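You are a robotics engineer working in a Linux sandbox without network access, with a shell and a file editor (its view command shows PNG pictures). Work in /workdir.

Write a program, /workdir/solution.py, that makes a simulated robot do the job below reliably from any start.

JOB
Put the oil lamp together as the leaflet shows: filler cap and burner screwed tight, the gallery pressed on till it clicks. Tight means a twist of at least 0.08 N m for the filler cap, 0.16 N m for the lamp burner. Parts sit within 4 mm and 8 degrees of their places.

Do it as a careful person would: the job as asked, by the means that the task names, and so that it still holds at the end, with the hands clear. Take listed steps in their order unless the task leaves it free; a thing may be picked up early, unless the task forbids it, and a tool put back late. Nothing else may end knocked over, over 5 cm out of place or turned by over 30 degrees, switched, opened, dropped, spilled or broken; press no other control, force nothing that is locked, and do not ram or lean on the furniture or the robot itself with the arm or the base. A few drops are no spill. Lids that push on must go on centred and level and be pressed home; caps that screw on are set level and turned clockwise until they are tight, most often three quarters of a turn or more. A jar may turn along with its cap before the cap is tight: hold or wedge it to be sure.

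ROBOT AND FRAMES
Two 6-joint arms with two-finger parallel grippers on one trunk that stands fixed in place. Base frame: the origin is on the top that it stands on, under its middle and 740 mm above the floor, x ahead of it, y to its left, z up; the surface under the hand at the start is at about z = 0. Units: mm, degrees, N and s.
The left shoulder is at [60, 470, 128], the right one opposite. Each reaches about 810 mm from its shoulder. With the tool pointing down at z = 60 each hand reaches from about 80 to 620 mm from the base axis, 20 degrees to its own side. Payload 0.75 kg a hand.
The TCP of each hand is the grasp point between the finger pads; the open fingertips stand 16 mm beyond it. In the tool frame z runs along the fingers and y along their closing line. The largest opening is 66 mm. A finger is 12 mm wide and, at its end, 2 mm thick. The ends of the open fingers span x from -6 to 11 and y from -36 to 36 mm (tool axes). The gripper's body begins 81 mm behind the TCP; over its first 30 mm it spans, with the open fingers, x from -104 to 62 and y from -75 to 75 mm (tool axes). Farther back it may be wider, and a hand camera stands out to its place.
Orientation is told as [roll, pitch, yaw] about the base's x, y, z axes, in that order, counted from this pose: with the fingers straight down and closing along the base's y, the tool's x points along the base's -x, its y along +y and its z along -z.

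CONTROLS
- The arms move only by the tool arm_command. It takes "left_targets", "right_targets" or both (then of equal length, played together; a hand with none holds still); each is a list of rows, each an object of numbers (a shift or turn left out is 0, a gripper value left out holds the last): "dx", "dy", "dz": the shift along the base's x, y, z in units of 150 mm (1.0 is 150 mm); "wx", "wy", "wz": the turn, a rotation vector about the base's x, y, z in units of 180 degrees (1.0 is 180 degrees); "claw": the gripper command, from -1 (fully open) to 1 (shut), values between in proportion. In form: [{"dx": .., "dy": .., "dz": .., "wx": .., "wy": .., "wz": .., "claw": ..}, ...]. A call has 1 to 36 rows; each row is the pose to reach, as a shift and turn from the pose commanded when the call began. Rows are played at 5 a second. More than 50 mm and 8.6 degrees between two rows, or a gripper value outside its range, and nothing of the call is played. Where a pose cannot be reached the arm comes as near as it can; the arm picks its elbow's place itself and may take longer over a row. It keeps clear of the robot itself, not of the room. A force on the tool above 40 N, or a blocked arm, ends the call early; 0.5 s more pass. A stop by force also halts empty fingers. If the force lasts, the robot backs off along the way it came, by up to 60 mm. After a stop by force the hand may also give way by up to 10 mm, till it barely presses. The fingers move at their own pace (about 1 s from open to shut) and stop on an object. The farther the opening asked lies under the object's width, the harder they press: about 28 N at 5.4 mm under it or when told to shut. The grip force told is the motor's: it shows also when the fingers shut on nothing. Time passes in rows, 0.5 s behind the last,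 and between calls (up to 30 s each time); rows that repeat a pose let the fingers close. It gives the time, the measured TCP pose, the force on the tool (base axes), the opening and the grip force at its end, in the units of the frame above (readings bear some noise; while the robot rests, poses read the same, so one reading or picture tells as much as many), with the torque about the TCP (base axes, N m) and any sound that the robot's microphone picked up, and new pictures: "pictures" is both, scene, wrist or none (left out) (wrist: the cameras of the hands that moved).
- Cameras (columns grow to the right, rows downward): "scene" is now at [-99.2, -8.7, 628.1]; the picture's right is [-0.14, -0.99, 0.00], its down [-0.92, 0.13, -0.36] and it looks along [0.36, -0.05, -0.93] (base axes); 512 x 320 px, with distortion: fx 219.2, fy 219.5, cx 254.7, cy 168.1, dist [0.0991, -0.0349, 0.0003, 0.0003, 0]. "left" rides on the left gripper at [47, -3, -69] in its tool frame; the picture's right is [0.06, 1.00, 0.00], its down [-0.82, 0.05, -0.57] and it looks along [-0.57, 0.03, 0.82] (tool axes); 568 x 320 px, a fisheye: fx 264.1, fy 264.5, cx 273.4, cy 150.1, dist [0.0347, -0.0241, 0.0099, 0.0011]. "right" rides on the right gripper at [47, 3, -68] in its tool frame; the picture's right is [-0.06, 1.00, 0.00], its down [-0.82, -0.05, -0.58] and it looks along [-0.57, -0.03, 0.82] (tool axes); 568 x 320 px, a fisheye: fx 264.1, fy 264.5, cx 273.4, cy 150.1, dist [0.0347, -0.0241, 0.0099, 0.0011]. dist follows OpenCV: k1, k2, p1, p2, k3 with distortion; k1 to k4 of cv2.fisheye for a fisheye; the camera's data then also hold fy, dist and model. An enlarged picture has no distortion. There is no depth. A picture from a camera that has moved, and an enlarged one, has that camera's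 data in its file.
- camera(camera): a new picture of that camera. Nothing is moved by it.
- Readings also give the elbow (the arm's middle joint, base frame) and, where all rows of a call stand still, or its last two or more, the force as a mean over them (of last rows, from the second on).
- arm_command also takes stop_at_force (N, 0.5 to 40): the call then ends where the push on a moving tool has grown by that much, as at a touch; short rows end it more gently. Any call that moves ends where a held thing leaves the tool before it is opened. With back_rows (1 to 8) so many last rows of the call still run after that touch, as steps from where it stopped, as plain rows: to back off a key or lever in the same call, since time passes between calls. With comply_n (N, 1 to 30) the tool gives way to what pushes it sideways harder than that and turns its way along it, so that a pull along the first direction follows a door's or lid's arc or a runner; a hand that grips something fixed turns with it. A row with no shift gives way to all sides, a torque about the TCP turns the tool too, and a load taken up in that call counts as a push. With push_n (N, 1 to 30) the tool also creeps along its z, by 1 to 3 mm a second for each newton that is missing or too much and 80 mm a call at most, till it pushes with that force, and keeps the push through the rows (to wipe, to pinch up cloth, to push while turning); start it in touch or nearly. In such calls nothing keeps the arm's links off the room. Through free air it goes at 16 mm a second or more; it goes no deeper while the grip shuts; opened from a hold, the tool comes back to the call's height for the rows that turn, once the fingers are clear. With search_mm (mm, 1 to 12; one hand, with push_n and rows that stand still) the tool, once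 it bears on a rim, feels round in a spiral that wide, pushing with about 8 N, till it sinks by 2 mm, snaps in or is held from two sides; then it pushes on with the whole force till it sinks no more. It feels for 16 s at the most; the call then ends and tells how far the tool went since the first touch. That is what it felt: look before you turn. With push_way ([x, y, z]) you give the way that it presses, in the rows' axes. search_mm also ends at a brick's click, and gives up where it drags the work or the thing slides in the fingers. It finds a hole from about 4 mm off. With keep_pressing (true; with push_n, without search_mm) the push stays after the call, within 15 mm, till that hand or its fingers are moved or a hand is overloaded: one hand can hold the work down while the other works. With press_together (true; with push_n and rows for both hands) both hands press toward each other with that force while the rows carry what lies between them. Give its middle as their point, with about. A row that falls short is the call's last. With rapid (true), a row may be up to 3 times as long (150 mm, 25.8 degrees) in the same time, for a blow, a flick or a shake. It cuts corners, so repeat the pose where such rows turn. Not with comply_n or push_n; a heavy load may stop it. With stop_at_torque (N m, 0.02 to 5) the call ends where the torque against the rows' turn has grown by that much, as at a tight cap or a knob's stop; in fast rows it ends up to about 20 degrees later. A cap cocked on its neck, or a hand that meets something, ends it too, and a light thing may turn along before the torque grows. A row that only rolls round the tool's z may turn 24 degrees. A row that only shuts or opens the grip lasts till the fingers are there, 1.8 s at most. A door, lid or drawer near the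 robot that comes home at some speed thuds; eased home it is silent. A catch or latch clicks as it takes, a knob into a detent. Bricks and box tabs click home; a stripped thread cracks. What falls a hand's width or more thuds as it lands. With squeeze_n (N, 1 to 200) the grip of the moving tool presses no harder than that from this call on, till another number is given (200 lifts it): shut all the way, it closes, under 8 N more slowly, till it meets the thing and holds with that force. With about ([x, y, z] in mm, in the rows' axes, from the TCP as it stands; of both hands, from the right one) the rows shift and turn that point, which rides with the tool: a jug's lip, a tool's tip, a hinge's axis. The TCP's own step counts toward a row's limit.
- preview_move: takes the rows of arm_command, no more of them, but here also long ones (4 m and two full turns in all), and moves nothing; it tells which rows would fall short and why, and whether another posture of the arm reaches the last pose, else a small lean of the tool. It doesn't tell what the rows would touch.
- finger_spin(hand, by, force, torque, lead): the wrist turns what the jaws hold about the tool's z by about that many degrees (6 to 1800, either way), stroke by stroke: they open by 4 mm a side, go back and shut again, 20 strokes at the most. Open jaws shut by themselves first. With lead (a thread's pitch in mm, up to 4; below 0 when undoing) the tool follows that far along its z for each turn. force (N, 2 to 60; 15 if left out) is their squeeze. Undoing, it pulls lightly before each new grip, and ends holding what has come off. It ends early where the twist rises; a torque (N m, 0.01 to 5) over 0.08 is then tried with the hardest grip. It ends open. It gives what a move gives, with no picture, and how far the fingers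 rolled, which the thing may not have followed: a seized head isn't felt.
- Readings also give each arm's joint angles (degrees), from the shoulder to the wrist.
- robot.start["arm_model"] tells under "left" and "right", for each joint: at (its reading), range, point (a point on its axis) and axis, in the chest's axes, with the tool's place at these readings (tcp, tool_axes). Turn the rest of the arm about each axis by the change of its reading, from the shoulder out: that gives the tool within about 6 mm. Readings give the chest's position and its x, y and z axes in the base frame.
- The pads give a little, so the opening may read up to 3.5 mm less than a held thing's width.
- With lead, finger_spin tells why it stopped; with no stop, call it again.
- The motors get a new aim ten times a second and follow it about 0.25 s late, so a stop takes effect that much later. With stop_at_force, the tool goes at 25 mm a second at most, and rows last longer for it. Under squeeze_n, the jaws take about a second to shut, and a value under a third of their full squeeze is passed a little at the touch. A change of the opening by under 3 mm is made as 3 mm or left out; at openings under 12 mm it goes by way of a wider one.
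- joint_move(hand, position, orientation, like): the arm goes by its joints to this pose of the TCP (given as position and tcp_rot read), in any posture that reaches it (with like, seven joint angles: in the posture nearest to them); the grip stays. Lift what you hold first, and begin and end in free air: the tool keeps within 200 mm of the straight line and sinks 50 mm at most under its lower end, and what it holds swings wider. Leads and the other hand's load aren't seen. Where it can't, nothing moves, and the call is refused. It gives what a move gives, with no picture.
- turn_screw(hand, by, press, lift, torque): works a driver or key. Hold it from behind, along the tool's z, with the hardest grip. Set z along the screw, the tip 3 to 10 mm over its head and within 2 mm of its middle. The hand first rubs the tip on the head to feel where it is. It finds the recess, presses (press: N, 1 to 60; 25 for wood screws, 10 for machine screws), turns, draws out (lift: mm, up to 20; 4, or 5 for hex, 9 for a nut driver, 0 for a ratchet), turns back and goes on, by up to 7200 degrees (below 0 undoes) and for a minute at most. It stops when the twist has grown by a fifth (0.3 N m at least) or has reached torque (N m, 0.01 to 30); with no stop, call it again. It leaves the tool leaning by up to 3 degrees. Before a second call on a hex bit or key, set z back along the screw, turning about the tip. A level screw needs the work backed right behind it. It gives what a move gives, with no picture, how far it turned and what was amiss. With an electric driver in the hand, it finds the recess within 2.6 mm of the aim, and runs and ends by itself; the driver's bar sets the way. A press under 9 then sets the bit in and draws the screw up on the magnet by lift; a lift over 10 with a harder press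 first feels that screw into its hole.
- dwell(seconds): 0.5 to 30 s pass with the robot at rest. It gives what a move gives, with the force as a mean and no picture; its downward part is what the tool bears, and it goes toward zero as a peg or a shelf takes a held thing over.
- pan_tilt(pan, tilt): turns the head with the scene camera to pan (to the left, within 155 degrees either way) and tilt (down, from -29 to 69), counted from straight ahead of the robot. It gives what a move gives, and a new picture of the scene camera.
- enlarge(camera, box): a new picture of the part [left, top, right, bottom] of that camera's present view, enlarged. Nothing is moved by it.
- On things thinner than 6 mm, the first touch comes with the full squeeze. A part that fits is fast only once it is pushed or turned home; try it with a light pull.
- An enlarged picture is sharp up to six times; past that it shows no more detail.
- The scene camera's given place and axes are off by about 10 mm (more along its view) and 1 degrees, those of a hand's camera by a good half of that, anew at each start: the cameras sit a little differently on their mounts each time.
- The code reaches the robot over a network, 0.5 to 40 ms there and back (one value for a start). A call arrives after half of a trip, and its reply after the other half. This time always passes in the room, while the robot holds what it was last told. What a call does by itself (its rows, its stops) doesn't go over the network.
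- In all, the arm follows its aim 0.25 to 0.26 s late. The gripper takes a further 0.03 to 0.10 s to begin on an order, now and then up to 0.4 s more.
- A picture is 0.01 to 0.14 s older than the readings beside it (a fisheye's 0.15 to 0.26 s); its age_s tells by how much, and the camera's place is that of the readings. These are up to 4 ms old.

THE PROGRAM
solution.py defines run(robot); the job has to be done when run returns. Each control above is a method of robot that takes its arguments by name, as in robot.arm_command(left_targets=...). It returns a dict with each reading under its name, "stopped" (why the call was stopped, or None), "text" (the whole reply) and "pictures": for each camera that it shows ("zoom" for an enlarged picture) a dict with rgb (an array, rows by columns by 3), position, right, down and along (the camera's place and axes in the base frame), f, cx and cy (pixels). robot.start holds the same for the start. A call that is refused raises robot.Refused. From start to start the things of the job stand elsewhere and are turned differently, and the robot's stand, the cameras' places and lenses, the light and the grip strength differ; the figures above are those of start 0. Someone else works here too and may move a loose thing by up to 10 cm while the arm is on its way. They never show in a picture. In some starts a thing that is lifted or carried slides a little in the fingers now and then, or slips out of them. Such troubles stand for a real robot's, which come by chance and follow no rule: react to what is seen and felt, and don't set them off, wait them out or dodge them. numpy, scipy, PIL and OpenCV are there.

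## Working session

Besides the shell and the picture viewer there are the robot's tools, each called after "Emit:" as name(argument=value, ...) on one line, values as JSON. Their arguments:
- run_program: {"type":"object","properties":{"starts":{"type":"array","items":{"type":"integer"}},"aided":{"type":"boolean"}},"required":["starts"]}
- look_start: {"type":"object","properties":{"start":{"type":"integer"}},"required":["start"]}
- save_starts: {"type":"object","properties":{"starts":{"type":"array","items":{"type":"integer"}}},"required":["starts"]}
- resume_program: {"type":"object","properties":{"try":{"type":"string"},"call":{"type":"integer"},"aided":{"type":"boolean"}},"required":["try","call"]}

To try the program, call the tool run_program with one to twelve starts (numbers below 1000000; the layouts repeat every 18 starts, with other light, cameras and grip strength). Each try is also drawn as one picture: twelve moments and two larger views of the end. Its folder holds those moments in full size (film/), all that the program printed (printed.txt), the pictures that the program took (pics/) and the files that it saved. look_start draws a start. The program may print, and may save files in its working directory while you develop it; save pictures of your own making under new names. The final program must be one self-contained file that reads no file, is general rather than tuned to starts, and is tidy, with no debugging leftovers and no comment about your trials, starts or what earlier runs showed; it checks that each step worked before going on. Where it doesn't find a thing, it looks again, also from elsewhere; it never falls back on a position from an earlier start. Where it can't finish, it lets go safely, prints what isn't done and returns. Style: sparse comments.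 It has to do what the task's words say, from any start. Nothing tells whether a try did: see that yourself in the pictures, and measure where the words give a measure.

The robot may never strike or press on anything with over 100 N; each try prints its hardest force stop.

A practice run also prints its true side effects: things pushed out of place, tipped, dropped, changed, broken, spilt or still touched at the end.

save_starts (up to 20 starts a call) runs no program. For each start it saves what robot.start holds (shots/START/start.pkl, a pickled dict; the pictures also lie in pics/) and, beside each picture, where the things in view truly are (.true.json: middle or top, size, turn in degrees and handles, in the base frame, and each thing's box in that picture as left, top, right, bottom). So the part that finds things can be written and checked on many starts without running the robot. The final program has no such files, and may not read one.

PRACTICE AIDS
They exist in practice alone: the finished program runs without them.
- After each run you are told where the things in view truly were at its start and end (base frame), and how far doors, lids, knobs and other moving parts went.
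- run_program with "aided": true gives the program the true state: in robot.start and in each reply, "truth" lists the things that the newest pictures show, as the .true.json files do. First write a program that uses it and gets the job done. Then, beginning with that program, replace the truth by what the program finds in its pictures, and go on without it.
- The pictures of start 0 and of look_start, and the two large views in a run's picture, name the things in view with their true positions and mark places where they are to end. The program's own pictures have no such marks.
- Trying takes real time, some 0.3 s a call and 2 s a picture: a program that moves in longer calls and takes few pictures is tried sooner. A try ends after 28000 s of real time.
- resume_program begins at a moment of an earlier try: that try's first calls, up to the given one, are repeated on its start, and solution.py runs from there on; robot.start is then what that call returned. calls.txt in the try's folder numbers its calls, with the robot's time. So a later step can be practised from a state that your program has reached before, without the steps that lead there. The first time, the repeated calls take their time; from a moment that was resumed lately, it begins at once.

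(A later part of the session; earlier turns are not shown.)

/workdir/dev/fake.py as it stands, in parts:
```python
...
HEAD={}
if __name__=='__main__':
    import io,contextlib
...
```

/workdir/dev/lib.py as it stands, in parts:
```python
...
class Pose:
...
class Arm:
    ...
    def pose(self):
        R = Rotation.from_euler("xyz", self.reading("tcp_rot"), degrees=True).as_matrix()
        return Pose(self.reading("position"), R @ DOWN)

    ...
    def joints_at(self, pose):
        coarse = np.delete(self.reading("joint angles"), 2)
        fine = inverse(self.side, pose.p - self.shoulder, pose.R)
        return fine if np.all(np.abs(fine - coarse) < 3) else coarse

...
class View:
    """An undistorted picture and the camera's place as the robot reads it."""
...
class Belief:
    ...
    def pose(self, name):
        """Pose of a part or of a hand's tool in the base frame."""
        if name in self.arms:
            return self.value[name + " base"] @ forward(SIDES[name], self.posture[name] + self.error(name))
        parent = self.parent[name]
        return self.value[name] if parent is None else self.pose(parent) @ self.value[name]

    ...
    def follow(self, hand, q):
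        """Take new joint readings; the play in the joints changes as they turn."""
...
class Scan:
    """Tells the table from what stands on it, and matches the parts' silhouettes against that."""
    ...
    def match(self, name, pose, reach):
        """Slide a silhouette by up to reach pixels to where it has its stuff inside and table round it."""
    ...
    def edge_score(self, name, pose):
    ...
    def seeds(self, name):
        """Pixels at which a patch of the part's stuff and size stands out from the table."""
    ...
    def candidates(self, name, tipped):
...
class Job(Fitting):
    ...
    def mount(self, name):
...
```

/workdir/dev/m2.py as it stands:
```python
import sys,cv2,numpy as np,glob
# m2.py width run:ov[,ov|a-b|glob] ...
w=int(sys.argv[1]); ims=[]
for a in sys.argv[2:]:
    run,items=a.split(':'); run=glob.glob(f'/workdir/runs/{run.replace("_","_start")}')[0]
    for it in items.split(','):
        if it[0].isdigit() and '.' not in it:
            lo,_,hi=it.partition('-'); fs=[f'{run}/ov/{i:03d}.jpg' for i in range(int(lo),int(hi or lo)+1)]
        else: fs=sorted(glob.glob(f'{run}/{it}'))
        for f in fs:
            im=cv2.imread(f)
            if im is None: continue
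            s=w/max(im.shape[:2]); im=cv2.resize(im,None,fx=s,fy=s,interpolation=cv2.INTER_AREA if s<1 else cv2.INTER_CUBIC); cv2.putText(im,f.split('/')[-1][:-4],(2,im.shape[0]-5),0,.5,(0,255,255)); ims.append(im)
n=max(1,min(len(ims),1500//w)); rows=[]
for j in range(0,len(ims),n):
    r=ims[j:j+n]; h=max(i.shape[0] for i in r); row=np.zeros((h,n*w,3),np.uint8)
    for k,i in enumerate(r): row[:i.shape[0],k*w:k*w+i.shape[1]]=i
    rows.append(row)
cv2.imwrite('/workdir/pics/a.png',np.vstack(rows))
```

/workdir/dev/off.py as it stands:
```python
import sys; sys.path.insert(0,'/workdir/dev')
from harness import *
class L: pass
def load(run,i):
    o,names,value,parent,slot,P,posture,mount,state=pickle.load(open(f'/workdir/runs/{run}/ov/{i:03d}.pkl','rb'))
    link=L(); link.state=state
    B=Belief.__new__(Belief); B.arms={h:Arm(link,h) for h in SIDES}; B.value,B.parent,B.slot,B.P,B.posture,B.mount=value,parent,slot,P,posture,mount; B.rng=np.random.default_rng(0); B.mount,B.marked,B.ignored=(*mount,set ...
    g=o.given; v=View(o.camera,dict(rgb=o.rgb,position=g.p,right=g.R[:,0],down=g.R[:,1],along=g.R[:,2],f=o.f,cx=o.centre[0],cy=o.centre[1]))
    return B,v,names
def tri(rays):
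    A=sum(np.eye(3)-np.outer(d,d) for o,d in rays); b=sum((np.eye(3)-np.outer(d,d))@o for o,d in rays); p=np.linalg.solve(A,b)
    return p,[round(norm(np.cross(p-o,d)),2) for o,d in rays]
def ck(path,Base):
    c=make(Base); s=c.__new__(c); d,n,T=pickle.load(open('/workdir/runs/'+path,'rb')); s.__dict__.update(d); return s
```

View /workdir/pics/a.png

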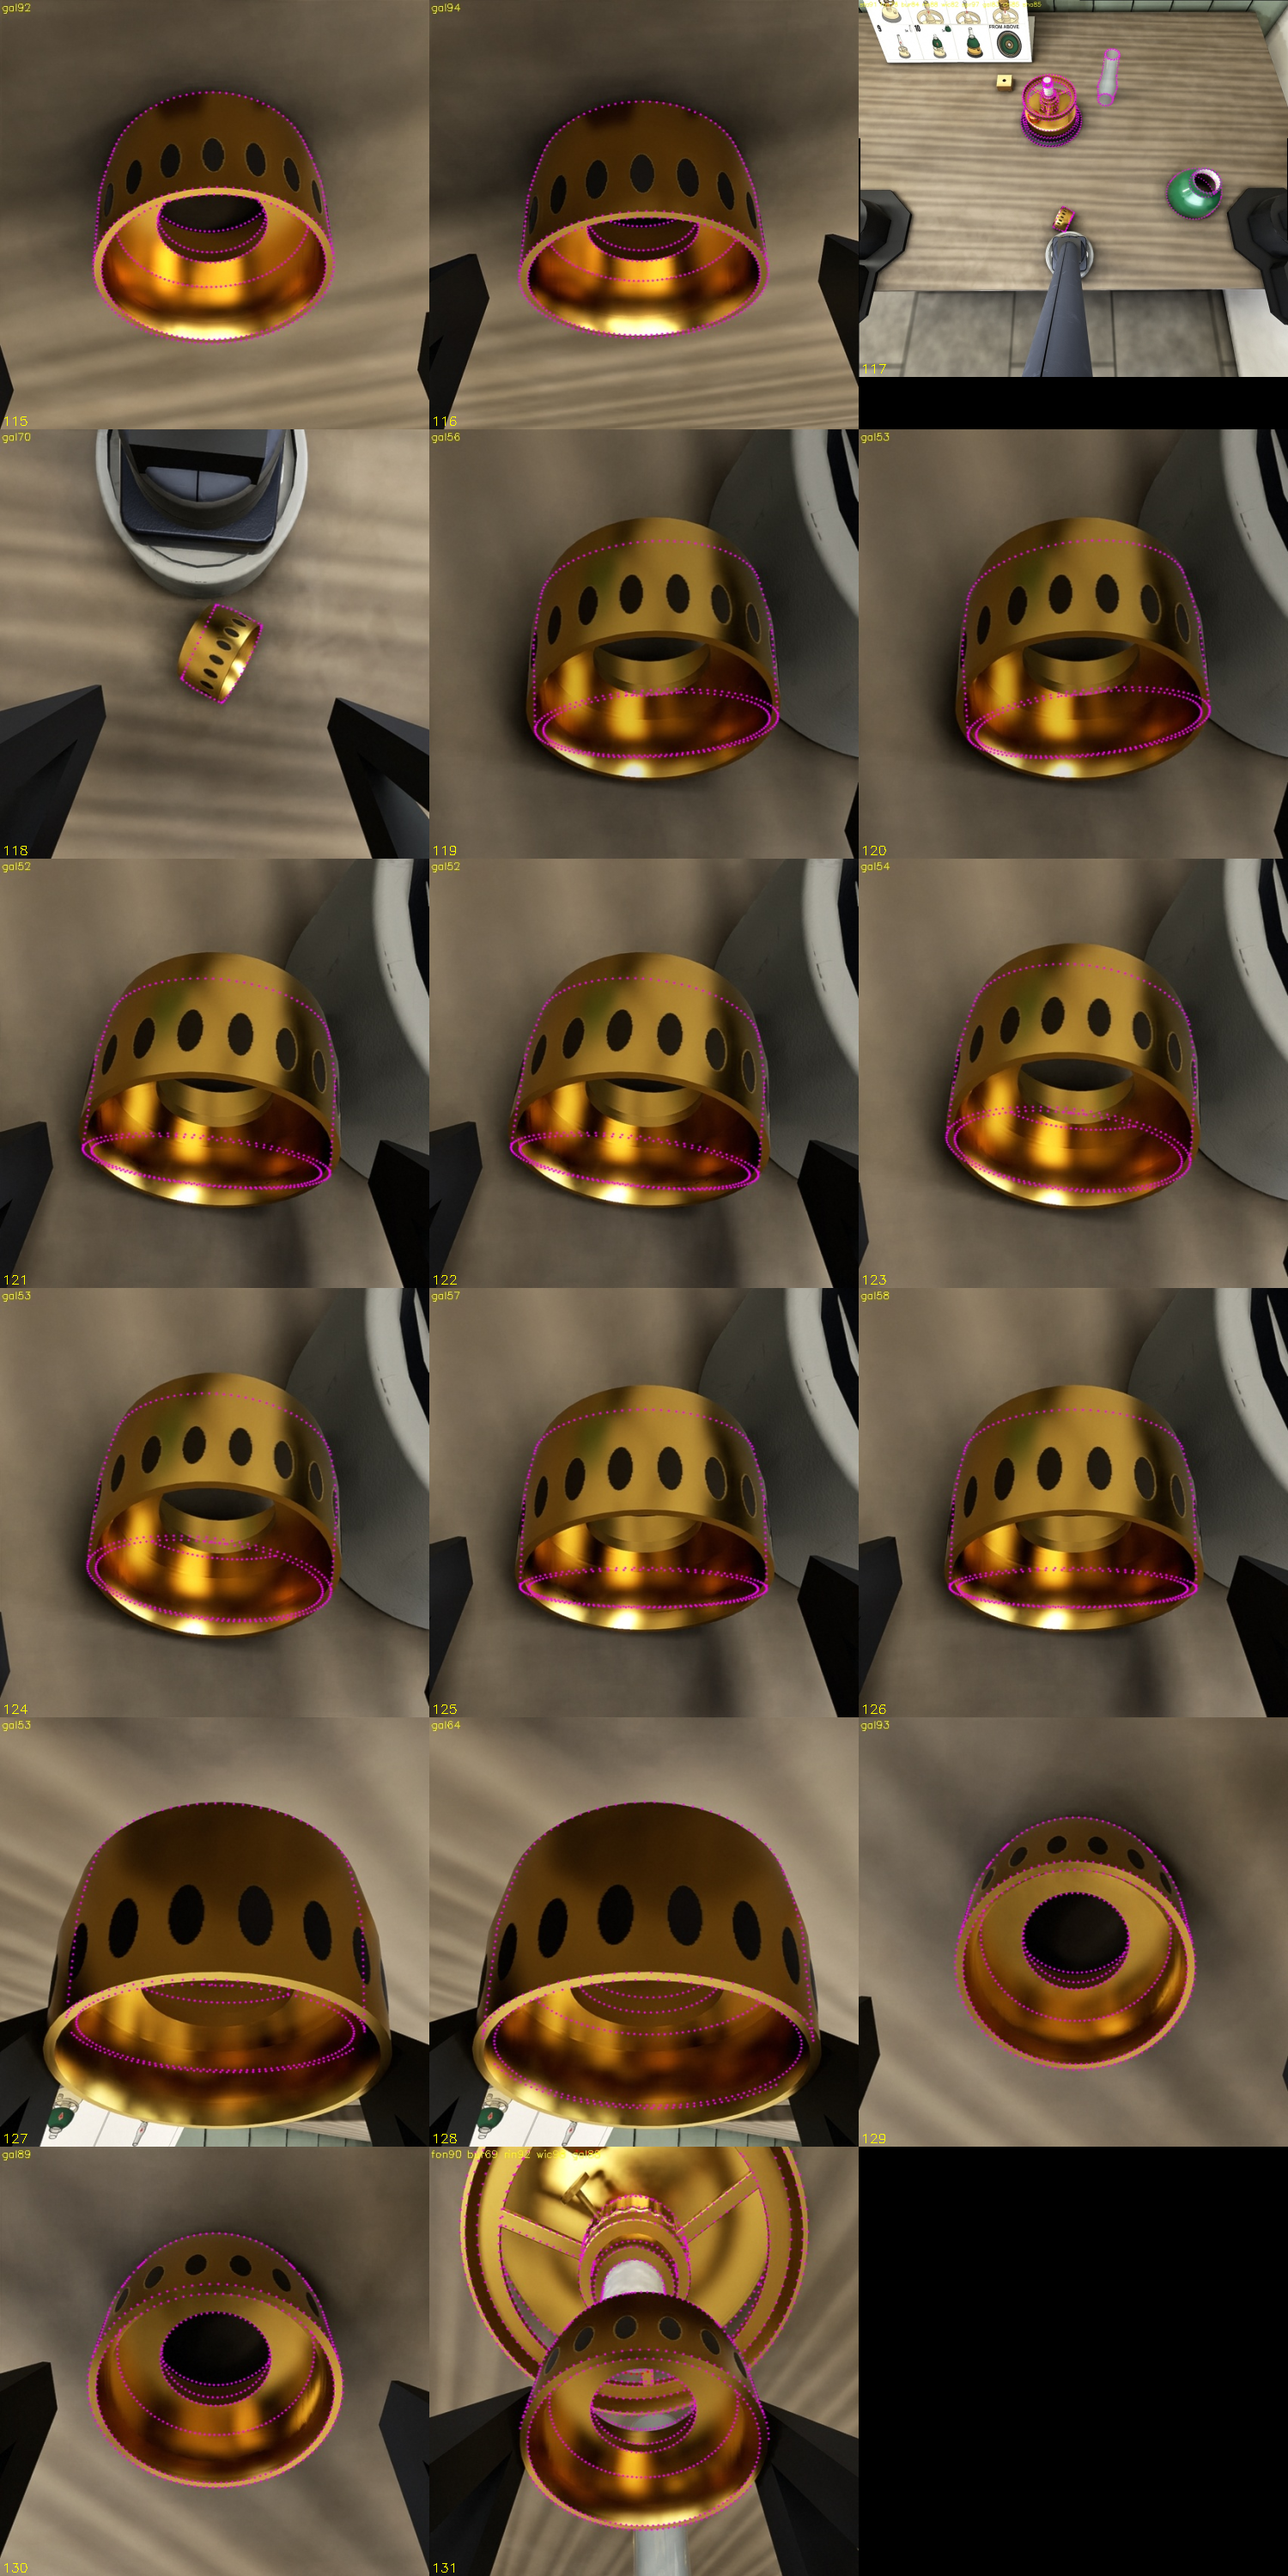

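```bash
cd /workdir && python3 dev/m2.py 480 '039_37:pics/040_zoom.png,pics/044_zoom.png,pics/060_zoom.png,pics/064_zoom.png,pics/026_zoom.png,pics/035_zoom.png'; cat src/40_belief.py
```

```text
# ---------------------------------------------------------------- what is where

PLAY = np.array([0.04, 0.06, 0.06, 0.12, 0.12, 0.15])


def twist_columns(points, axes):
    return np.c_[np.cross(points, axes), axes].T * np.pi / 180


def spread(pose, pivot, shifts, turns):
    """Covariance of a pose that may shift, and turn about a pivot, by these deviations."""
    G = np.eye(6)
    G[:3, 3:] = np.radians(np.cross(np.eye(3), pose.p - pivot).T)
    return G @ np.diag(np.square(np.r_[shifts, turns])) @ G.T


class Belief:
    """A Kalman filter over the errors of arms and cameras and the poses of the parts, fed by picture edges."""

    def __init__(self, link, arms):
        self.arms = arms
        self.value, self.parent, self.slot = {}, {}, {}
        self.P = np.zeros((0, 0))
        self.mount, self.posture, self.last_seen = {}, {}, {}
        self.marked, self.ignored = set(), set()
        self.put("head", Pose(), [10, 10, 20, 1.2, 1.2, 1.2])
        for name, arm in arms.items():
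            self.mount[name] = arm.pose.inv @ camera_pose(link.robot.start["pictures"][name])
            self.posture[name] = arm.q
            self.put(name + " base", Pose(arm.shoulder), [10, 5, 3, 0.3, 0.3, 0.1])
            self.put(name + " joints", np.zeros(6), [0.5, 0.6, 0.6, 2, 2.5, 3])
            self.put(name + " play", np.zeros(6), PLAY)
            self.put(name + " eye", self.mount[name], [5, 5, 10, 0.6, 0.6, 0.6])
        self.rng = np.random.default_rng(0)

    def put(self, name, value, sigma, parent=None):
        """Start an estimate afresh; sigma is six deviations or a covariance."""
        if name not in self.slot:
            self.slot[name] = slice(len(self.P), len(self.P) + 6)
            self.P = np.pad(self.P, (0, 6))
        s = self.slot[name]
        self.P[s, :] = self.P[:, s] = 0
        self.P[s, s] = np.diag(np.square(sigma)) if np.ndim(sigma) == 1 else sigma
        self.value[name], self.parent[name] = value, parent

    def doubt(self, name, sigma):
        s = self.slot[name]
        self.P[s, s] += np.diag(np.square(sigma)) if np.ndim(sigma) == 1 else sigma

    def forget(self, name):
        self.last_seen[name] = self.pose(name).p * [1, 1, 0]
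        del self.value[name]

    @property
    def parts(self):
        return [name for name in SHAPES if name in self.value]

    def holder(self, name):
        while name is not None and name not in self.arms:
            name = self.parent[name]
        return name

    def on_lamp(self, name):
        return name == "stand" or (self.parent.get(name) in SHAPES and self.on_lamp(self.parent[name]))

    def error(self, hand):
        return self.value[hand + " joints"] + self.value[hand + " play"]

    def pose(self, name):
        """Pose of a part or of a hand's tool in the base frame."""
        if name in self.arms:
            return self.value[name + " base"] @ forward(SIDES[name], self.posture[name] + self.error(name))
        parent = self.parent[name]
        return self.value[name] if parent is None else self.pose(parent) @ self.value[name]

    def joints(self, hand, p, R):
        """The readings at which a tool truly has these poses."""
        base = self.value[hand + " base"].inv
        return inverse(SIDES[hand], base @ p, base.R @ R) - self.error(hand)

    def follow(self, hand, q):
        """Take new joint readings; the play in the joints changes as they turn."""
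        kept = np.exp(-np.abs(q - self.posture[hand]).max() / 25)
        s = self.slot[hand + " play"]
        self.value[hand + " play"] = self.value[hand + " play"] * kept
        self.P[s, :] *= kept
        self.P[:, s] *= kept
        self.doubt(hand + " play", PLAY * np.sqrt(1 - kept ** 2))
        self.posture[hand] = q

    def eye(self, camera, given=None):
        return given @ self.value["head"] if camera == "scene" else self.pose(camera) @ self.value[camera + " eye"]

    def block_twists(self, name, frame):
        G = np.zeros((6, len(self.P)))
        origin = frame @ self.value[name].p
        G[:, self.slot[name]] = np.c_[np.r_[frame.R, np.zeros((3, 3))], twist_columns(origin, frame.R.T)]
        return G

    def twists(self, name):
        """How a part or tool moves in the base frame with each number of the state."""
        if name in self.arms:
            base = self.value[name + " base"]
            _, _, points, axes = links(SIDES[name], self.posture[name] + self.error(name))
            G = self.block_twists(name + " base", Pose())
            for block in (" joints", " play"):
                G[:, self.slot[name + block]] = twist_columns(base @ points, axes @ base.R.T)
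            return G
        parent = self.parent[name]
        if parent is None:
            return self.block_twists(name, Pose())
        return self.twists(parent) + self.block_twists(name, self.pose(parent))

    def eye_twists(self, view):
        if view.camera == "scene":
            return self.block_twists("head", view.given)
        return self.twists(view.camera) + self.block_twists(view.camera + " eye", self.pose(view.camera))

    def apply(self, values, step):
        self.value = {name: v.nudged(step[self.slot[name]]) if isinstance(v, Pose) else v + step[self.slot[name]]
                      for name, v in values.items()}

    def hidden(self, points, eye, own):
        hidden = np.zeros(len(points), bool)
        for name in self.parts:
            pose = self.pose(name)
            middle = pose @ (Z * HEIGHT[name] / 2)
            near = (np.linalg.norm(np.cross(unit(eye - points), middle - points), axis=1)
                    < np.hypot(RADIUS[name], HEIGHT[name] / 2) + 2) & ~hidden
            if near.any() and (name == own or own not in self.arms):
                local = pose.inv
                for shape in SHAPES[name]:
                    hidden[near] |= shape.hides(local @ points[near], local @ eye)
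        for hand, arm in self.arms.items():
            if own != hand:
                local = self.pose(hand).inv
                hidden |= behind_fingers(local @ points, local @ eye, arm.opening)
        return hidden

    def outline(self, view, name, spacing=5.0):
        """Visible edge points and tangents of a part, or of a hand's fingers, in its own frame."""
        eye, pose = self.eye(view.camera, view.given), self.pose(name)
        middle = eye.inv @ (pose @ (Z * HEIGHT.get(name, 0) / 2))
        reach = np.hypot(RADIUS.get(name, 50), HEIGHT.get(name, 50) / 2)
        if middle[2] < 25 or not view.inside(view.pixels(middle), -1.5 * reach * view.f / middle[2]):
            return np.zeros((0, 3)), np.zeros((0, 3))
        shapes = [finger_edges(self.arms[name].opening)] if name in self.arms else SHAPES[name]
        shapes = shapes + [MARKS[name]] if name in self.marked else shapes
        step = max(spacing * middle[2] / view.f, reach / 25)
        P, T, out, _ = (np.concatenate(x) for x in zip(*[s.edges(pose.inv @ eye.p, step) for s in shapes]))
        seen = (eye.inv @ pose) @ P
        keep = (seen[:, 2] > 20) & view.inside(view.pixels(seen))
        keep[keep] = ~self.hidden(pose @ (P + 0.2 * out)[keep], eye.p, name)
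        return P[keep], T[keep]

    def project(self, view, name, P, T):
        """Pixels, edge normals, scale, and how the pixels move with a twist of the part."""
        eye, pose = self.eye(view.camera, view.given), self.pose(name)
        world = pose @ P
        Q = eye.inv @ world
        pixels, scale = view.pixels(Q), view.f / Q[:, 2]
        D = (np.eye(3)[:2] - (Q[:, :2] / Q[:, 2:])[:, :, None] * Z) * scale[:, None, None] @ eye.R.T
        along = unit(np.einsum("nij,nj->ni", D, T @ pose.R.T))
        return pixels, np.c_[along[:, 1], -along[:, 0]], scale, np.concatenate([D, np.cross(world[:, None], D)], 2)

    def spot(self, view, name, pose):
        """Start a part's estimate where a picture shows it, tied to the errors of that camera."""
        middle, lying = Z * HEIGHT[name] / 2, abs(pose.axis[2]) < 0.99
        self.put(name, pose, spread(pose, pose @ middle, [60, 60, 0.01 + lying], [0.01 + lying] * 2 + [0.01 + 6 * lying]))
        J = self.project(view, name, middle[None], X[None])[3][0] @ (self.twists(name) - self.eye_twists(view))
        self.P -= self.P @ J.T @ np.linalg.solve(J @ self.P @ J.T + 4 * np.eye(2), J @ self.P)
        self.marked.discard(name)

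    def search(self, view, names):
        """Move the estimates, within their doubt, to where the outlines best follow the picture's edges."""
        pixels, doubled, moves, weights = [], [], [], []
        for name in names:
            P, T = self.outline(view, name)
            if len(P) >= 8:
                pick = np.linspace(0, len(P) - 1, min(len(P), max(50, 260 // len(names)))).astype(int)
                u, n, _, D = self.project(view, name, P[pick], T[pick])
                pixels.append(u)
                doubled.append(np.c_[n[:, 0] ** 2 - n[:, 1] ** 2, 2 * n[:, 0] * n[:, 1]])
                moves.append(D @ (self.twists(name) - self.eye_twists(view)))
                weights.append(np.full(len(u), min(len(P), 150) ** 0.5 / len(u)))
        if not pixels:
            return np.zeros(len(self.P))
        pixels, doubled, moves, weights = map(np.concatenate, (pixels, doubled, moves, weights))
        spread, basis = np.linalg.eigh(self.P)
        root = basis * np.sqrt(np.maximum(spread, 0))
        U, size, V = np.linalg.svd(moves.reshape(-1, len(self.P)) @ root, full_matrices=False)
        shift = size / np.sqrt(len(pixels))
        k = int((shift > 0.7).sum())
        if k == 0:
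            return np.zeros(len(self.P))
        modes, shift = U[:, :k] * size[:k], shift[:k]
        crowd = self.rng.normal(size=(int(np.clip(40 * shift[0], 150, 1500)), k)) * 1.3
        crowd[0] = 0
        for blur in np.geomspace(np.clip(shift[0] / 4, 1.5, 4), 1.2, 7):
            at = pixels + (crowd @ modes.T).reshape(len(crowd), -1, 2)
            fit = (sample(view.grain(blur), at, cv2.BORDER_CONSTANT) * doubled).sum(2) @ weights
            best = crowd[np.argsort(0.025 * (crowd ** 2).sum(1) - fit * np.sqrt(blur))[:20]]
            jitter = self.rng.normal(size=(300, k)) * np.minimum(1.2 * blur / shift, 0.6)
            crowd = np.vstack([best, np.repeat(best, 15, 0) + jitter * self.rng.uniform(0.3, 1.5, (300, 1))])
        return root @ V[:k].T @ best[0]

    def fit(self, view, names, prior, step):
        """Refine a step from the prior. Returns it, the information gained and each part's share of found edges."""
        info, support = np.zeros_like(self.P), {}
        for reach, sigmas in ((7, (3, 2, 1.4)), (4, (1.2, 0.8, 0.7))):
            self.apply(prior, step)
            found = {}
            for name in names:
                P, T = self.outline(view, name)
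                if len(P) >= 8:
                    u, n, scale, _ = self.project(view, name, P, T)
                    loose = np.maximum(1, scale / 4)
                    found[name] = (P, T, u, n, loose, *view.edges_across(u, n, int(reach * loose.mean())))
            for sigma in sigmas:
                info, pull, support = np.zeros_like(self.P), np.zeros(len(self.P)), {}
                for name, (P, T, u0, n, loose, offsets, strengths) in found.items():
                    u, _, scale, D = self.project(view, name, P, T)
                    gaps = offsets - ((u - u0) * n).sum(1)[:, None]
                    odds = strengths * np.exp(-0.5 * (gaps / (sigma * loose)[:, None]) ** 2)
                    gap, odds = gaps[np.arange(len(P)), odds.argmax(1)], odds.max(1)
                    w = odds / (odds + 0.15) / (0.4 ** 2 + (0.15 * scale) ** 2) * min(1, 30 / len(P))
                    J = np.einsum("ni,nij->nj", n, D) @ (self.twists(name) - self.eye_twists(view))
                    info += J.T @ (J * w[:, None])
                    pull += J.T @ (w * (gap + J @ step))
                    support[name] = (float(np.minimum(1, 2 * odds).mean()), len(P))
                step = self.P @ np.linalg.solve(np.eye(len(self.P)) + info @ self.P, pull)
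                self.apply(prior, step)
        return step, info, support

    def find_mark(self, view, name):
        """Turn a part's estimate about its axis till its filler neck or its spokes fit the picture."""
        eye, pose, scores = self.eye(view.camera, view.given), self.pose(name), []
        turns = np.arange(0, 360 if name == "font" else 120, 1.5)
        grain = view.grain(1.5)
        for turn in turns:
            spun = about(2, turn)
            P, T, _, _ = MARKS[name].edges((pose.inv @ eye.p) @ spun, 2.0)
            u, n, _, _ = self.project(view, name, P @ spun.T, T @ spun.T)
            doubled = np.c_[n[:, 0] ** 2 - n[:, 1] ** 2, 2 * n[:, 0] * n[:, 1]]
            scores.append((sample(grain, u[None], cv2.BORDER_CONSTANT)[0] * doubled).sum(1).mean())
        scores = np.array(scores)
        best = turns[scores.argmax()]
        rival = scores[np.abs(wrap((turns - best) * 240 / len(turns))) > 25].max()
        if scores.max() > max(0.15, 1.5 * rival):
            self.value[name] = self.value[name] @ Pose(R=about(2, best))
            self.doubt(name, np.r_[0, 0, 0, 1.5 * np.abs(self.value[name].axis)])
            self.marked.add(name)
        return scores.max(), rival

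    def observe(self, view, names, least=0.4):
        """Update from a picture. Returns the share of edges found for each part that was in view."""
        for hand, arm in self.arms.items():
            self.follow(hand, arm.joints_at(view.given @ self.mount[hand].inv) if hand == view.camera else arm.q)
        prior, names = dict(self.value), [name for name in names if name not in self.ignored]
        step, info, support = self.fit(view, names, prior, self.search(view, names))
        shares = {name: share for name, (share, _) in support.items()}
        good = [name for name in support if shares[name] >= least]
        if good and len(good) < len(support):
            step, info, support = self.fit(view, good, prior, step)
            shares.update({name: share for name, (share, _) in support.items()})
        if good:
            self.P = np.linalg.solve(np.eye(len(self.P)) + self.P @ info, self.P)
            self.P = (self.P + self.P.T) / 2
        else:
            self.value = prior
        return shares
```

View /workdir/pics/a.png

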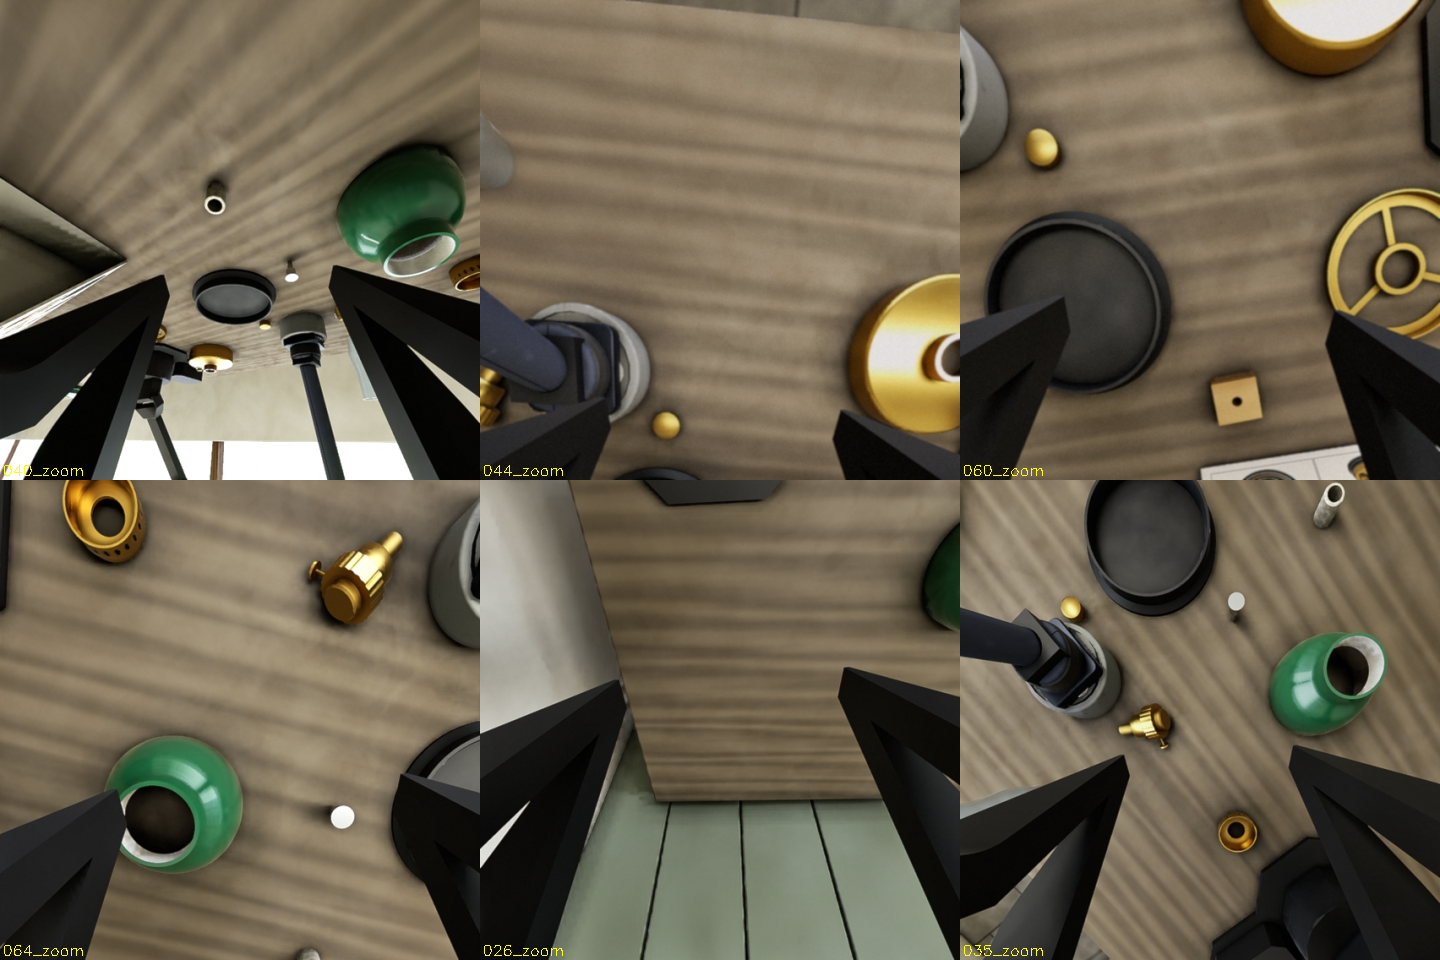

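```bash
cd /workdir && cat > dev/d6.py <<'EOF'
from off import *
import json
def pic(run,n):
    import glob
    f=glob.glob(f'/workdir/runs/{run}/pics/{n:03d}_*.png')[0]; d=json.load(open(f[:-4]+'.json')); d['rgb']=cv2.imread(f)[...,::-1].copy(); return d
if __name__=='__main__':
    B,_,_=load('039_start37',15)
    for n,h in ((48,'right'),):
        d=pic('039_start37',n); print({k:v for k,v in d.items() if k!='rgb'})
        v=View(h,d); B.follow(h,B.arms[h].joints_at(v.given@B.mount[h].inv))
        s=Scan(v,B.eye(h)); print(s.eye.p, s.seeds('chimney')); 
        for f in s.candidates('chimney',False): print(f.score,f.pose.p)
        print(s.match('chimney',Pose((-159,-80,0)),10).score, s.edge_score('chimney',Pose((-159,-80,0))))
        cv2.imwrite('/workdir/pics/a.png',np.hstack([v.rgb[...,::-1],cv2.cvtColor((s.table*255).astype(np.uint8),8),cv2.cvtColor((s.stuff['pale']*255).astype(np.uint8),8)]))
EOF
cd dev && python3 d6.py
```

```text
{'position': [2.8, -110.1, 335.4], 'right': [0.0522, 0.9973, -0.0522], 'down': [0.9682, -0.0377, 0.2471], 'along': [0.2445, -0.0635, -0.9676], 'f': 393.5, 'cx': 287.9, 'cy': 539.3, 'age_s': 0.214}
[ 161.2 -459.3  334.7] [[322. 194.]
 [ 86.   0.]
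 [368.   0.]
 [374. 420.]
 [440. 360.]]
0.8541127344348367 [ 114.2 -436.1    0. ]
0.6333199600111485 [  94.9 -431.3    0. ]
0.3797291542801451 [ 257.7 -393.4    0. ]
0.0 0.0
```

View /workdir/pics/a.png

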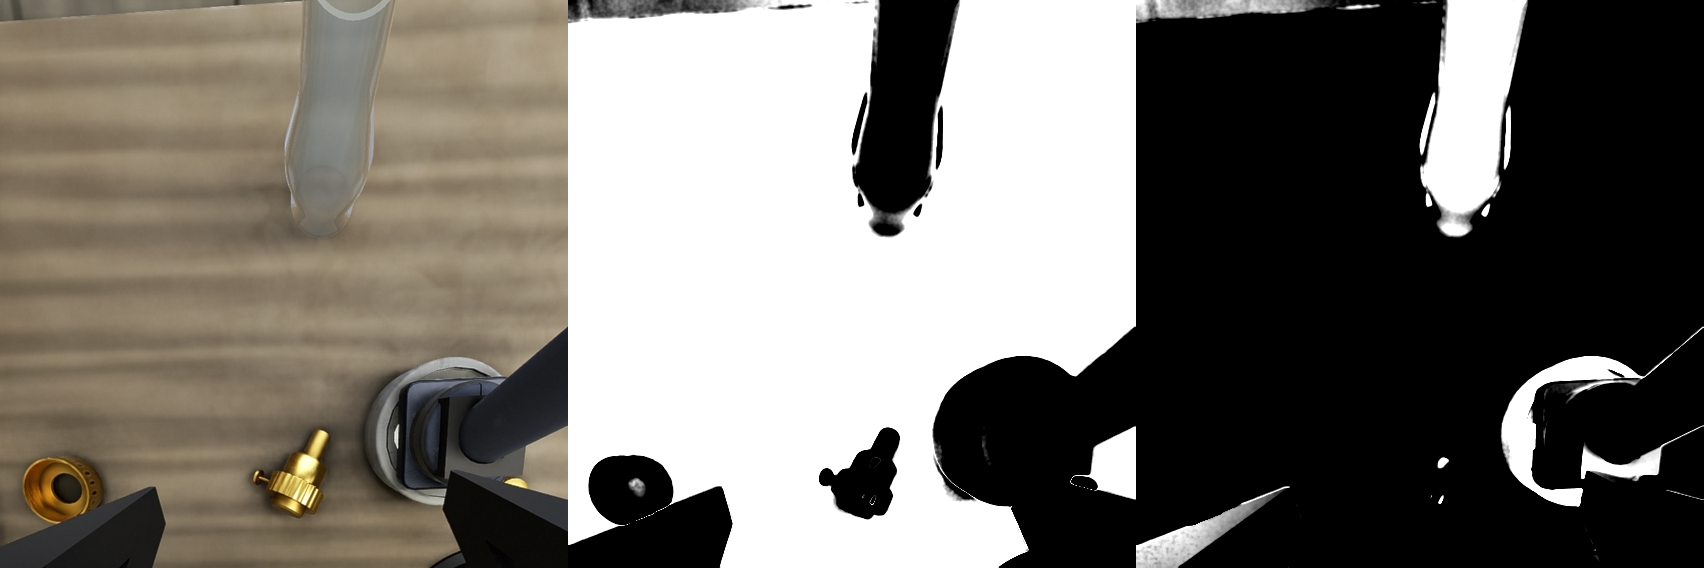

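```bash
cd /workdir && sed -i 's/B.follow(h,B.arms\[h\].joints_at(v.given@B.mount\[h\].inv))/t=v.given@B.mount[h].inv; B.follow(h,inverse(SIDES[h],t.p,t.R))/' dev/d6.py && cd dev && python3 d6.py; cat ../src/20_arm.py; cat ../src/30_vision.py
```

```text
{'position': [2.8, -110.1, 335.4], 'right': [0.0522, 0.9973, -0.0522], 'down': [0.9682, -0.0377, 0.2471], 'along': [0.2445, -0.0635, -0.9676], 'f': 393.5, 'cx': 287.9, 'cy': 539.3, 'age_s': 0.214}
[  48.  -592.2  461.1] [[374. 414.]
 [446. 360.]
 [520. 462.]]
0.660523438988245 [   9.  -497.3    0. ]
0.7115431652947751 [  14.2 -513.8    0. ]
0.0 0.0


# ---------------------------------------------------------------- arms

SIDES = {"left": 1, "right": -1}
OTHER = {"left": "right", "right": "left"}
UPPER = np.array([60.0, 0.0, 300.0])
FOREARM, HAND = 300.0, 200.0
LIMITS = np.array([[-150, 150], [-60, 70], [13, 172], [-175, 175], [12, 126], [-175, 175]], float)
FULL_OPEN = 66.0


def about(axis, degrees):
    """Rotations about one coordinate axis, for any number of angles."""
    a = np.radians(degrees)
    i, j = (axis + 1) % 3, (axis + 2) % 3
    R = np.zeros(np.shape(a) + (3, 3))
    R[..., axis, axis] = 1
    R[..., i, i] = R[..., j, j] = np.cos(a)
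    R[..., j, i] = np.sin(a)
    R[..., i, j] = -np.sin(a)
    return R


def links(side, q):
    """TCP, tool axes, joint points and joint axes, from the shoulder."""
    q = np.moveaxis(np.asarray(q, float), -1, 0)
    waist = about(2, -side * q[0])
    elbow = waist @ about(1, q[1]) @ UPPER
    fore = waist @ about(1, q[1] + q[2]) @ about(2, -side * q[3])
    wrist = elbow + FOREARM * fore[..., 2]
    R = fore @ about(1, q[4]) @ about(2, -side * q[5])
    points = np.stack([0 * elbow, 0 * elbow, elbow, wrist, wrist, wrist], -2)
    axes = np.stack([-side * waist[..., 2], waist[..., 1], waist[..., 1],
                     -side * fore[..., 2], fore[..., 1], -side * R[..., 2]], -2)
    return wrist + HAND * R[..., 2], R, points, axes


def forward(side, q):
    return Pose(*links(side, q)[:2])


def inverse(side, p, R):
    """Joint angles for TCP poses given from the shoulder; NaN where out of reach."""
    w = p - HAND * R[..., 2]
    waist = np.degrees(np.arctan2(w[..., 1], w[..., 0]))
    upper, crook = norm(UPPER), np.degrees(np.arctan2(UPPER[0], UPPER[2]))
    c = ((w * w).sum(-1) - upper ** 2 - FOREARM ** 2) / (2 * upper * FOREARM)
    bend = np.arccos(np.where(np.abs(c) < 1, c, np.nan))
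    lean = np.degrees(np.arctan2(np.hypot(w[..., 0], w[..., 1]), w[..., 2])
                      - np.arctan2(FOREARM * np.sin(bend), upper + FOREARM * c))
    bend = np.degrees(bend)
    M = np.swapaxes(about(2, waist) @ about(1, lean + bend), -1, -2) @ R
    twist = np.degrees(np.arctan2(M[..., 1, 2], M[..., 0, 2]))
    pitch = np.degrees(np.arccos(np.clip(M[..., 2, 2], -1, 1)))
    roll = np.degrees(np.arctan2(M[..., 2, 1], -M[..., 2, 0]))
    return np.stack([-side * waist, lean - crook, bend + crook, -side * twist, pitch, -side * roll], -1)


def slack(q):
    """Degrees left to the nearest joint limit."""
    return np.nan_to_num(np.minimum(q - LIMITS[:, 0], LIMITS[:, 1] - q).min(-1), nan=-99.0)


class Arm:
    """Plays joint paths as rows, leading each joint by its sag and its friction."""

    def __init__(self, link, name):
        self.link, self.name, self.side = link, name, SIDES[name]
        model = link.state["arm_model"][name]
        self.shoulder = np.array(link.state["chest position"]) + model["point"][1]
        self.load = 0.0
        self.aim = forward(self.side, self.q + self.give(self.q)[0])

    def reading(self, key):
        return np.array(self.link.state[f"{self.name}_{key}"], float)

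    @property
    def opening(self):
        return float(self.reading("opening"))

    @property
    def pose(self):
        R = Rotation.from_euler("xyz", self.reading("tcp_rot"), degrees=True).as_matrix()
        return Pose(self.reading("position"), R @ DOWN)

    @property
    def q(self):
        return self.joints_at(self.pose)

    @property
    def lead(self):
        q = self.q
        return wrap(np.nan_to_num(inverse(self.side, self.aim.p, self.aim.R) - q - self.give(q)[0]))

    def joints_at(self, pose):
        coarse = np.delete(self.reading("joint angles"), 2)
        fine = inverse(self.side, pose.p - self.shoulder, pose.R)
        return fine if np.all(np.abs(fine - coarse) < 3) else coarse

    def give(self, q):
        """Sag and half the friction band of each joint, in degrees."""
        tcp, _, points, axes = links(self.side, q)
        out = np.cross(axes[1], Z)
        elbow, wrist, tip = points[2] @ out, points[3] @ out, tcp @ out
        weight = 0.0098 * self.load
        at_elbow = 0.0115 * (wrist - elbow) + 0.003 * (tip - wrist) + weight * (tip - elbow)
        at_shoulder = at_elbow + (0.0188 + weight) * elbow
        sag = np.array([0, -0.2 * at_shoulder, -0.12 * at_elbow, 0, 0, 0])
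        return sag, np.array([0.12, 0.38 + 0.09 * abs(at_shoulder), 0.35, 0.18, 0.22, 0.17])

    def play(self, path, hold=2, opening=None, touching=False, **options):
        """Follow joint angles, one set a row. Returns why it stopped, if it did."""
        before = last = self.q
        band = self.give(before)[1]
        lead, way, aims = np.clip(self.lead, -band, band), np.zeros(6), []
        for q in path:
            sag, band = self.give(q)
            moving = np.abs(q - last) > 0.04
            way = np.where(moving, np.sign(q - last), way)
            last = np.where(moving, q, last)
            lead = np.where(way != 0, way * band, lead)
            aims.append(q + sag + lead)
        poses = self.spaced([self.aim] + [forward(self.side, a) for a in aims])
        poses += poses[-1:] * hold
        while len(poses) > 1:
            n = 36 if max(norm(poses[0].offset_to(p)[3:]) for p in poses[:37]) < 170 else 18
            stopped = self.send([poses[0].offset_to(p) for p in poses[1:n + 1]], opening, **options)
            if stopped:
                return stopped
            poses = poses[n:]
        if not touching:
            sag, band = self.give(self.q)
            slid = (way != 0) & ((np.abs(self.q - before) > 0.25) | (np.abs(self.q - path[-1]) < 0.05))
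            self.aim = forward(self.side, self.q + sag + np.where(slid, way * band, np.clip(self.lead, -band, band)))
        return None

    @staticmethod
    def spaced(poses):
        out = poses[:1]
        for a, b in zip(poses, poses[1:]):
            d = a.offset_to(b)
            n = int(max(norm(d[:3]) / 49, norm(d[3:]) / 8.4)) + 1
            out += [a.nudged(d * (i + 1) / n) for i in range(n)]
        return out

    def send(self, steps, opening=None, **options):
        rows = [dict(zip(("dx", "dy", "dz", "wx", "wy", "wz"), map(float, np.r_[d[:3] / 150, d[3:] / 180])))
                for d in steps]
        if opening is not None:
            for row in rows:
                row["claw"] = float(np.clip(1 - 2 * opening / FULL_OPEN, -1, 1))
        reply = self.link.call("arm_command", **{f"{self.name}_targets": rows}, **options)
        self.aim = forward(self.side, self.q) if reply["stopped"] else self.aim.nudged(steps[-1])
        return reply["stopped"]

    def settle(self, opening=None, press=0.0, **options):
        """Take the lead off the joints, so that they do not creep on; press is how far down to aim instead."""
        aim = forward(self.side, self.q + self.give(self.q)[0]).shifted(-press * Z)
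        poses = self.spaced([self.aim, aim])[1:] + [aim] * (opening is not None)
        return self.send([self.aim.offset_to(pose) for pose in poses], opening, **options)

    def roll(self, degrees, step, sink=0.0, **options):
        """Turn about the tool's own axis alone; positive is clockwise seen from behind."""
        n = int(np.ceil(abs(degrees) / step))
        whole = np.r_[sink * self.aim.axis, degrees * self.aim.axis]
        return self.send([whole * (i + 1) / n for i in range(n)], **options)

    def paced(self, path, speed=40.0):
        """Resample a dense joint path into rows that start and end gently."""
        path = np.vstack([self.q, path])
        tcp, R = links(self.side, path)[:2]
        cos = (np.einsum("nij,nij->n", R[1:], R[:-1]) - 1) / 2
        cost = np.maximum.reduce([np.linalg.norm(np.diff(tcp, axis=0), axis=1) / speed,
                                  np.degrees(np.arccos(np.clip(cos, -1, 1))) / min(8.0, speed / 3),
                                  np.abs(np.diff(path, axis=0)).max(1) / 12])
        s = np.r_[0, np.cumsum(cost + 1e-9)]
        n = int(np.ceil(s[-1])) + (2 if s[-1] > 0.5 else 0)
        pace = np.minimum(1, 0.35 * np.minimum(np.arange(n) + 1, n - np.arange(n)))
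        at = np.cumsum(pace) / pace.sum() * s[-1]
        return np.stack([np.interp(at, s, column) for column in path.T], 1)


class Trouble(Exception):
    """A step did not go as it should."""


class Link:
    """The robot, its latest readings and what it has heard."""

    def __init__(self, robot):
        self.robot = robot
        self.state = dict(robot.start)
        self.heard = ""

    def call(self, control, **arguments):
        try:
            reply = getattr(self.robot, control)(**arguments)
        except self.robot.Refused as refusal:
            raise Trouble(f"{control} was refused: {refusal}") from None
        self.state.update({k: v for k, v in reply.items() if k != "pictures"})
        self.heard += "".join(line for line in reply["text"].splitlines() if line.startswith("heard"))
        return reply


# ---------------------------------------------------------------- shapes and pictures

class Lathe:
    """A solid of revolution, from its (radius, height) profile."""

    def __init__(self, profile, at=(0, 0, 0), glass=False):
        self.a = np.array(profile, float)
        self.b = np.roll(self.a, -1, 0)
        along = unit(self.b - self.a)
        self.n = np.c_[along[:, 1], -along[:, 0]]
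        self.crease = (self.n * np.roll(self.n, 1, 0)).sum(1) < 0.82
        self.at, self.glass = np.array(at, float), glass

    def edges(self, eye, step):
        """Points, tangents and whether on the outline, of what may show as edges from eye."""
        eye = eye - self.at
        rho, facing = max(np.hypot(*eye[:2]), 1e-6), np.arctan2(eye[1], eye[0])
        found = []
        for i, (r, z) in enumerate(self.a):
            n = self.n[i]
            if r > 0:
                count = int(np.clip(2 * np.pi * r / step, 16, 110))
                phi = (np.arange(count) + 0.37 * i) * 2 * np.pi / count
                one, two = [m[0] * (rho * np.cos(phi - facing) - r) + m[1] * (eye[2] - z) > 0
                            for m in (self.n[i - 1], n)]
                keep = (one != two) | (self.crease[i] & (one | self.glass))
                out = unit(n + self.n[i - 1])
                found += [(r, z, p, 0, 0, 1, *out, o) for p, o in zip(phi[keep], (one != two)[keep])]
            cos = (r - n[1] * (eye[2] - z) / n[0]) / rho if n[0] > 0.05 else 1
            if abs(cos) < 1:
                d = self.b[i] - self.a[i]
                count = int(norm(d) / step + 0.6)
                found += [(*(self.a[i] + d * (j + 0.5) / count), facing + sign * np.arccos(cos), *unit(d), 0, *n, 1)
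                          for j in range(count) for sign in (1, -1)]
        r, z, phi, dr, dz, round_, nr, nz, outline = np.array(found).T[:, :, None]
        radial, level = np.c_[np.cos(phi), np.sin(phi), 0 * phi], np.c_[-np.sin(phi), np.cos(phi), 0 * phi]
        return self.at + r * radial + z * Z, dr * radial + dz * Z + round_ * level, nr * radial + nz * Z, outline[:, 0]

    def hides(self, points, eye):
        if self.glass:
            return np.zeros(len(points), bool)
        P, D = points - self.at, unit(eye - points)
        nr, nz = self.n.T
        u, v = (self.n * self.a).sum(1) - nz * P[:, 2:], -nz * D[:, 2:]
        A = nr ** 2 * (D[:, :2] ** 2).sum(1)[:, None] - v * v
        B = nr ** 2 * (P[:, :2] * D[:, :2]).sum(1)[:, None] - u * v
        C = nr ** 2 * (P[:, :2] ** 2).sum(1)[:, None] - u * u
        A = np.where(np.abs(A) < 1e-12, 1e-12, A)
        root = np.sqrt(np.maximum(B * B - A * C, 0))
        d = self.b - self.a
        hidden = np.zeros(len(P), bool)
        for t in ((root - B) / A, (-root - B) / A):
            Q = P[:, None] + t[..., None] * D[:, None]
            r, z = np.hypot(Q[..., 0], Q[..., 1]) - self.a[:, 0], Q[..., 2] - self.a[:, 1]
            f = (r * d[:, 0] + z * d[:, 1]) / (d * d).sum(1)
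            hidden |= ((t > 1.0) & (t < norm(eye - self.at) + 100) & (f >= 0) & (f <= 1)
                       & (np.abs(r * nr + z * nz) < 0.05)).any(1)
        return hidden


class Lines:
    """Straight edges."""

    def __init__(self, *segments):
        self.segments = np.array(segments, float)

    def edges(self, eye, step):
        rows = [np.r_[a + (b - a) * (j + 0.5) / n, unit(b - a)]
                for a, b in self.segments for n in [max(2, int(norm(b - a) / step))] for j in range(n)]
        rows = np.array(rows)
        return rows[:, :3], rows[:, 3:], unit(eye - rows[:, :3]), np.ones(len(rows))

    def hides(self, points, eye):
        return np.zeros(len(points), bool)


def finger_edges(opening):
    outline = [((7.8, 0, 14.5), (-0.9, 0, 14.5)), ((-1.7, 0, 13), (-10, 0, -35)), ((9.3, 0, -25), (15, 0, -45))]
    return Lines(*[[(x, side * (opening / 2 + y), z) for x, y, z in ends] for ends in outline for side in (1, -1)])


def behind_fingers(points, eye, opening):
    """Whether a finger stands between eye and points, all in the tool's frame."""
    hidden = np.zeros(len(points), bool)
    for side in (1, -1):
        normals = np.array([[0, 0, 1], [1, 0, 0.3], [-1, 0, 0.18], [0, -side, 0], [0, side, 0.36], [0, 0, -1]])
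        limits = np.array([15.5, 13.8, 5.0, 0.3 - opening / 2, opening / 2 + 8.5, 85])
        start, rate = points @ normals.T - limits, (eye - points) @ normals.T
        t = -start / np.where(np.abs(rate) < 1e-9, 1e-9, rate)
        hidden |= np.where(rate < 0, t, 0).max(1) < np.where(rate >= 0, t, 1).min(1)
    return hidden


class View:
    """An undistorted picture and the camera's place as the robot reads it."""

    def __init__(self, camera, data):
        self.camera, self.rgb = camera, np.ascontiguousarray(data["rgb"])
        self.given = camera_pose(data)
        self.f, self.centre = data["f"], np.array([data["cx"], data["cy"]])
        self.size = np.array(self.rgb.shape[1::-1])
        smooth = cv2.GaussianBlur(self.rgb.astype(np.float32), (0, 0), 0.8)
        self.tint = smooth / (smooth.mean(2, keepdims=True) + 15)
        self.layers = np.dstack([np.sqrt(smooth.mean(2) + 10) * 22, (self.tint[..., 0] - self.tint[..., 2]) * 130,
                                 (self.tint[..., 1] * 2 - self.tint[..., 0] - self.tint[..., 2]) * 70])
        self._grain, self._blurred = None, {}

    def pixels(self, points):
        return points[..., :2] / np.maximum(points[..., 2:], 1e-3) * self.f + self.centre

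    def rays(self, pixels):
        pixels = np.asarray(pixels, float)
        return np.concatenate([(pixels - self.centre) / self.f, np.ones(pixels.shape[:-1] + (1,))], -1)

    def inside(self, pixels, border=3):
        return ((pixels > border) & (pixels < self.size - 1 - border)).all(-1)

    def edges_across(self, pixels, normals, reach):
        """Offsets and strengths of the clearest edges along each normal."""
        d = np.arange(-reach - 1, reach + 1.01, 0.5)
        line = pixels[:, None] + d[:, None] * normals[:, None]
        sideways = np.c_[-normals[:, 1], normals[:, 0]][:, None]
        values = sum(sample(self.layers, line + s * sideways) for s in (-1.5, 0, 1.5)) / 3
        g = np.linalg.norm(values[:, 2:] - values[:, :-2], axis=2)
        low, mid, high = g[:, :-2], g[:, 1:-1], g[:, 2:]
        offset = d[2:-2] + 0.25 * (low - high) / np.minimum(low - 2 * mid + high, -1e-6)
        peak = np.where((mid >= low) & (mid > high), mid, 0)
        best = np.argsort(-peak, 1)[:, :6]
        peak, offset = np.take_along_axis(peak, best, 1), np.take_along_axis(offset, best, 1)
        return np.where(peak > 0, offset, 0), peak ** 2 / (peak ** 2 + 16)

    def grain(self, blur):
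        """Direction of the edges near each pixel, as a vector of twice their angle."""
        if self._grain is None:
            gx, gy = (cv2.Sobel(self.layers, -1, i, 1 - i) / 8 for i in (1, 0))
            xx, xy, yy = gx * gx, gx * gy, gy * gy
            self._grain = 0
            for part in (slice(0, 1), slice(1, 3)):
                a, b, c = (m[..., part].sum(2) for m in (xx, xy, yy))
                self._grain = self._grain + np.dstack([a - c, 2 * b]) / (a + c + 20)[..., None]
        if blur not in self._blurred:
            self._blurred = {blur: cv2.GaussianBlur(self._grain, (0, 0), blur)}
        return self._blurred[blur]


def camera_pose(data):
    U, _, V = np.linalg.svd(np.array([data["right"], data["down"], data["along"]], float).T)
    return Pose(data["position"], U @ V)


def sample(image, pixels, border=cv2.BORDER_REPLICATE):
    pixels = np.asarray(pixels, np.float32)
    return cv2.remap(image, pixels[..., 0], pixels[..., 1], cv2.INTER_LINEAR, borderMode=border)
```

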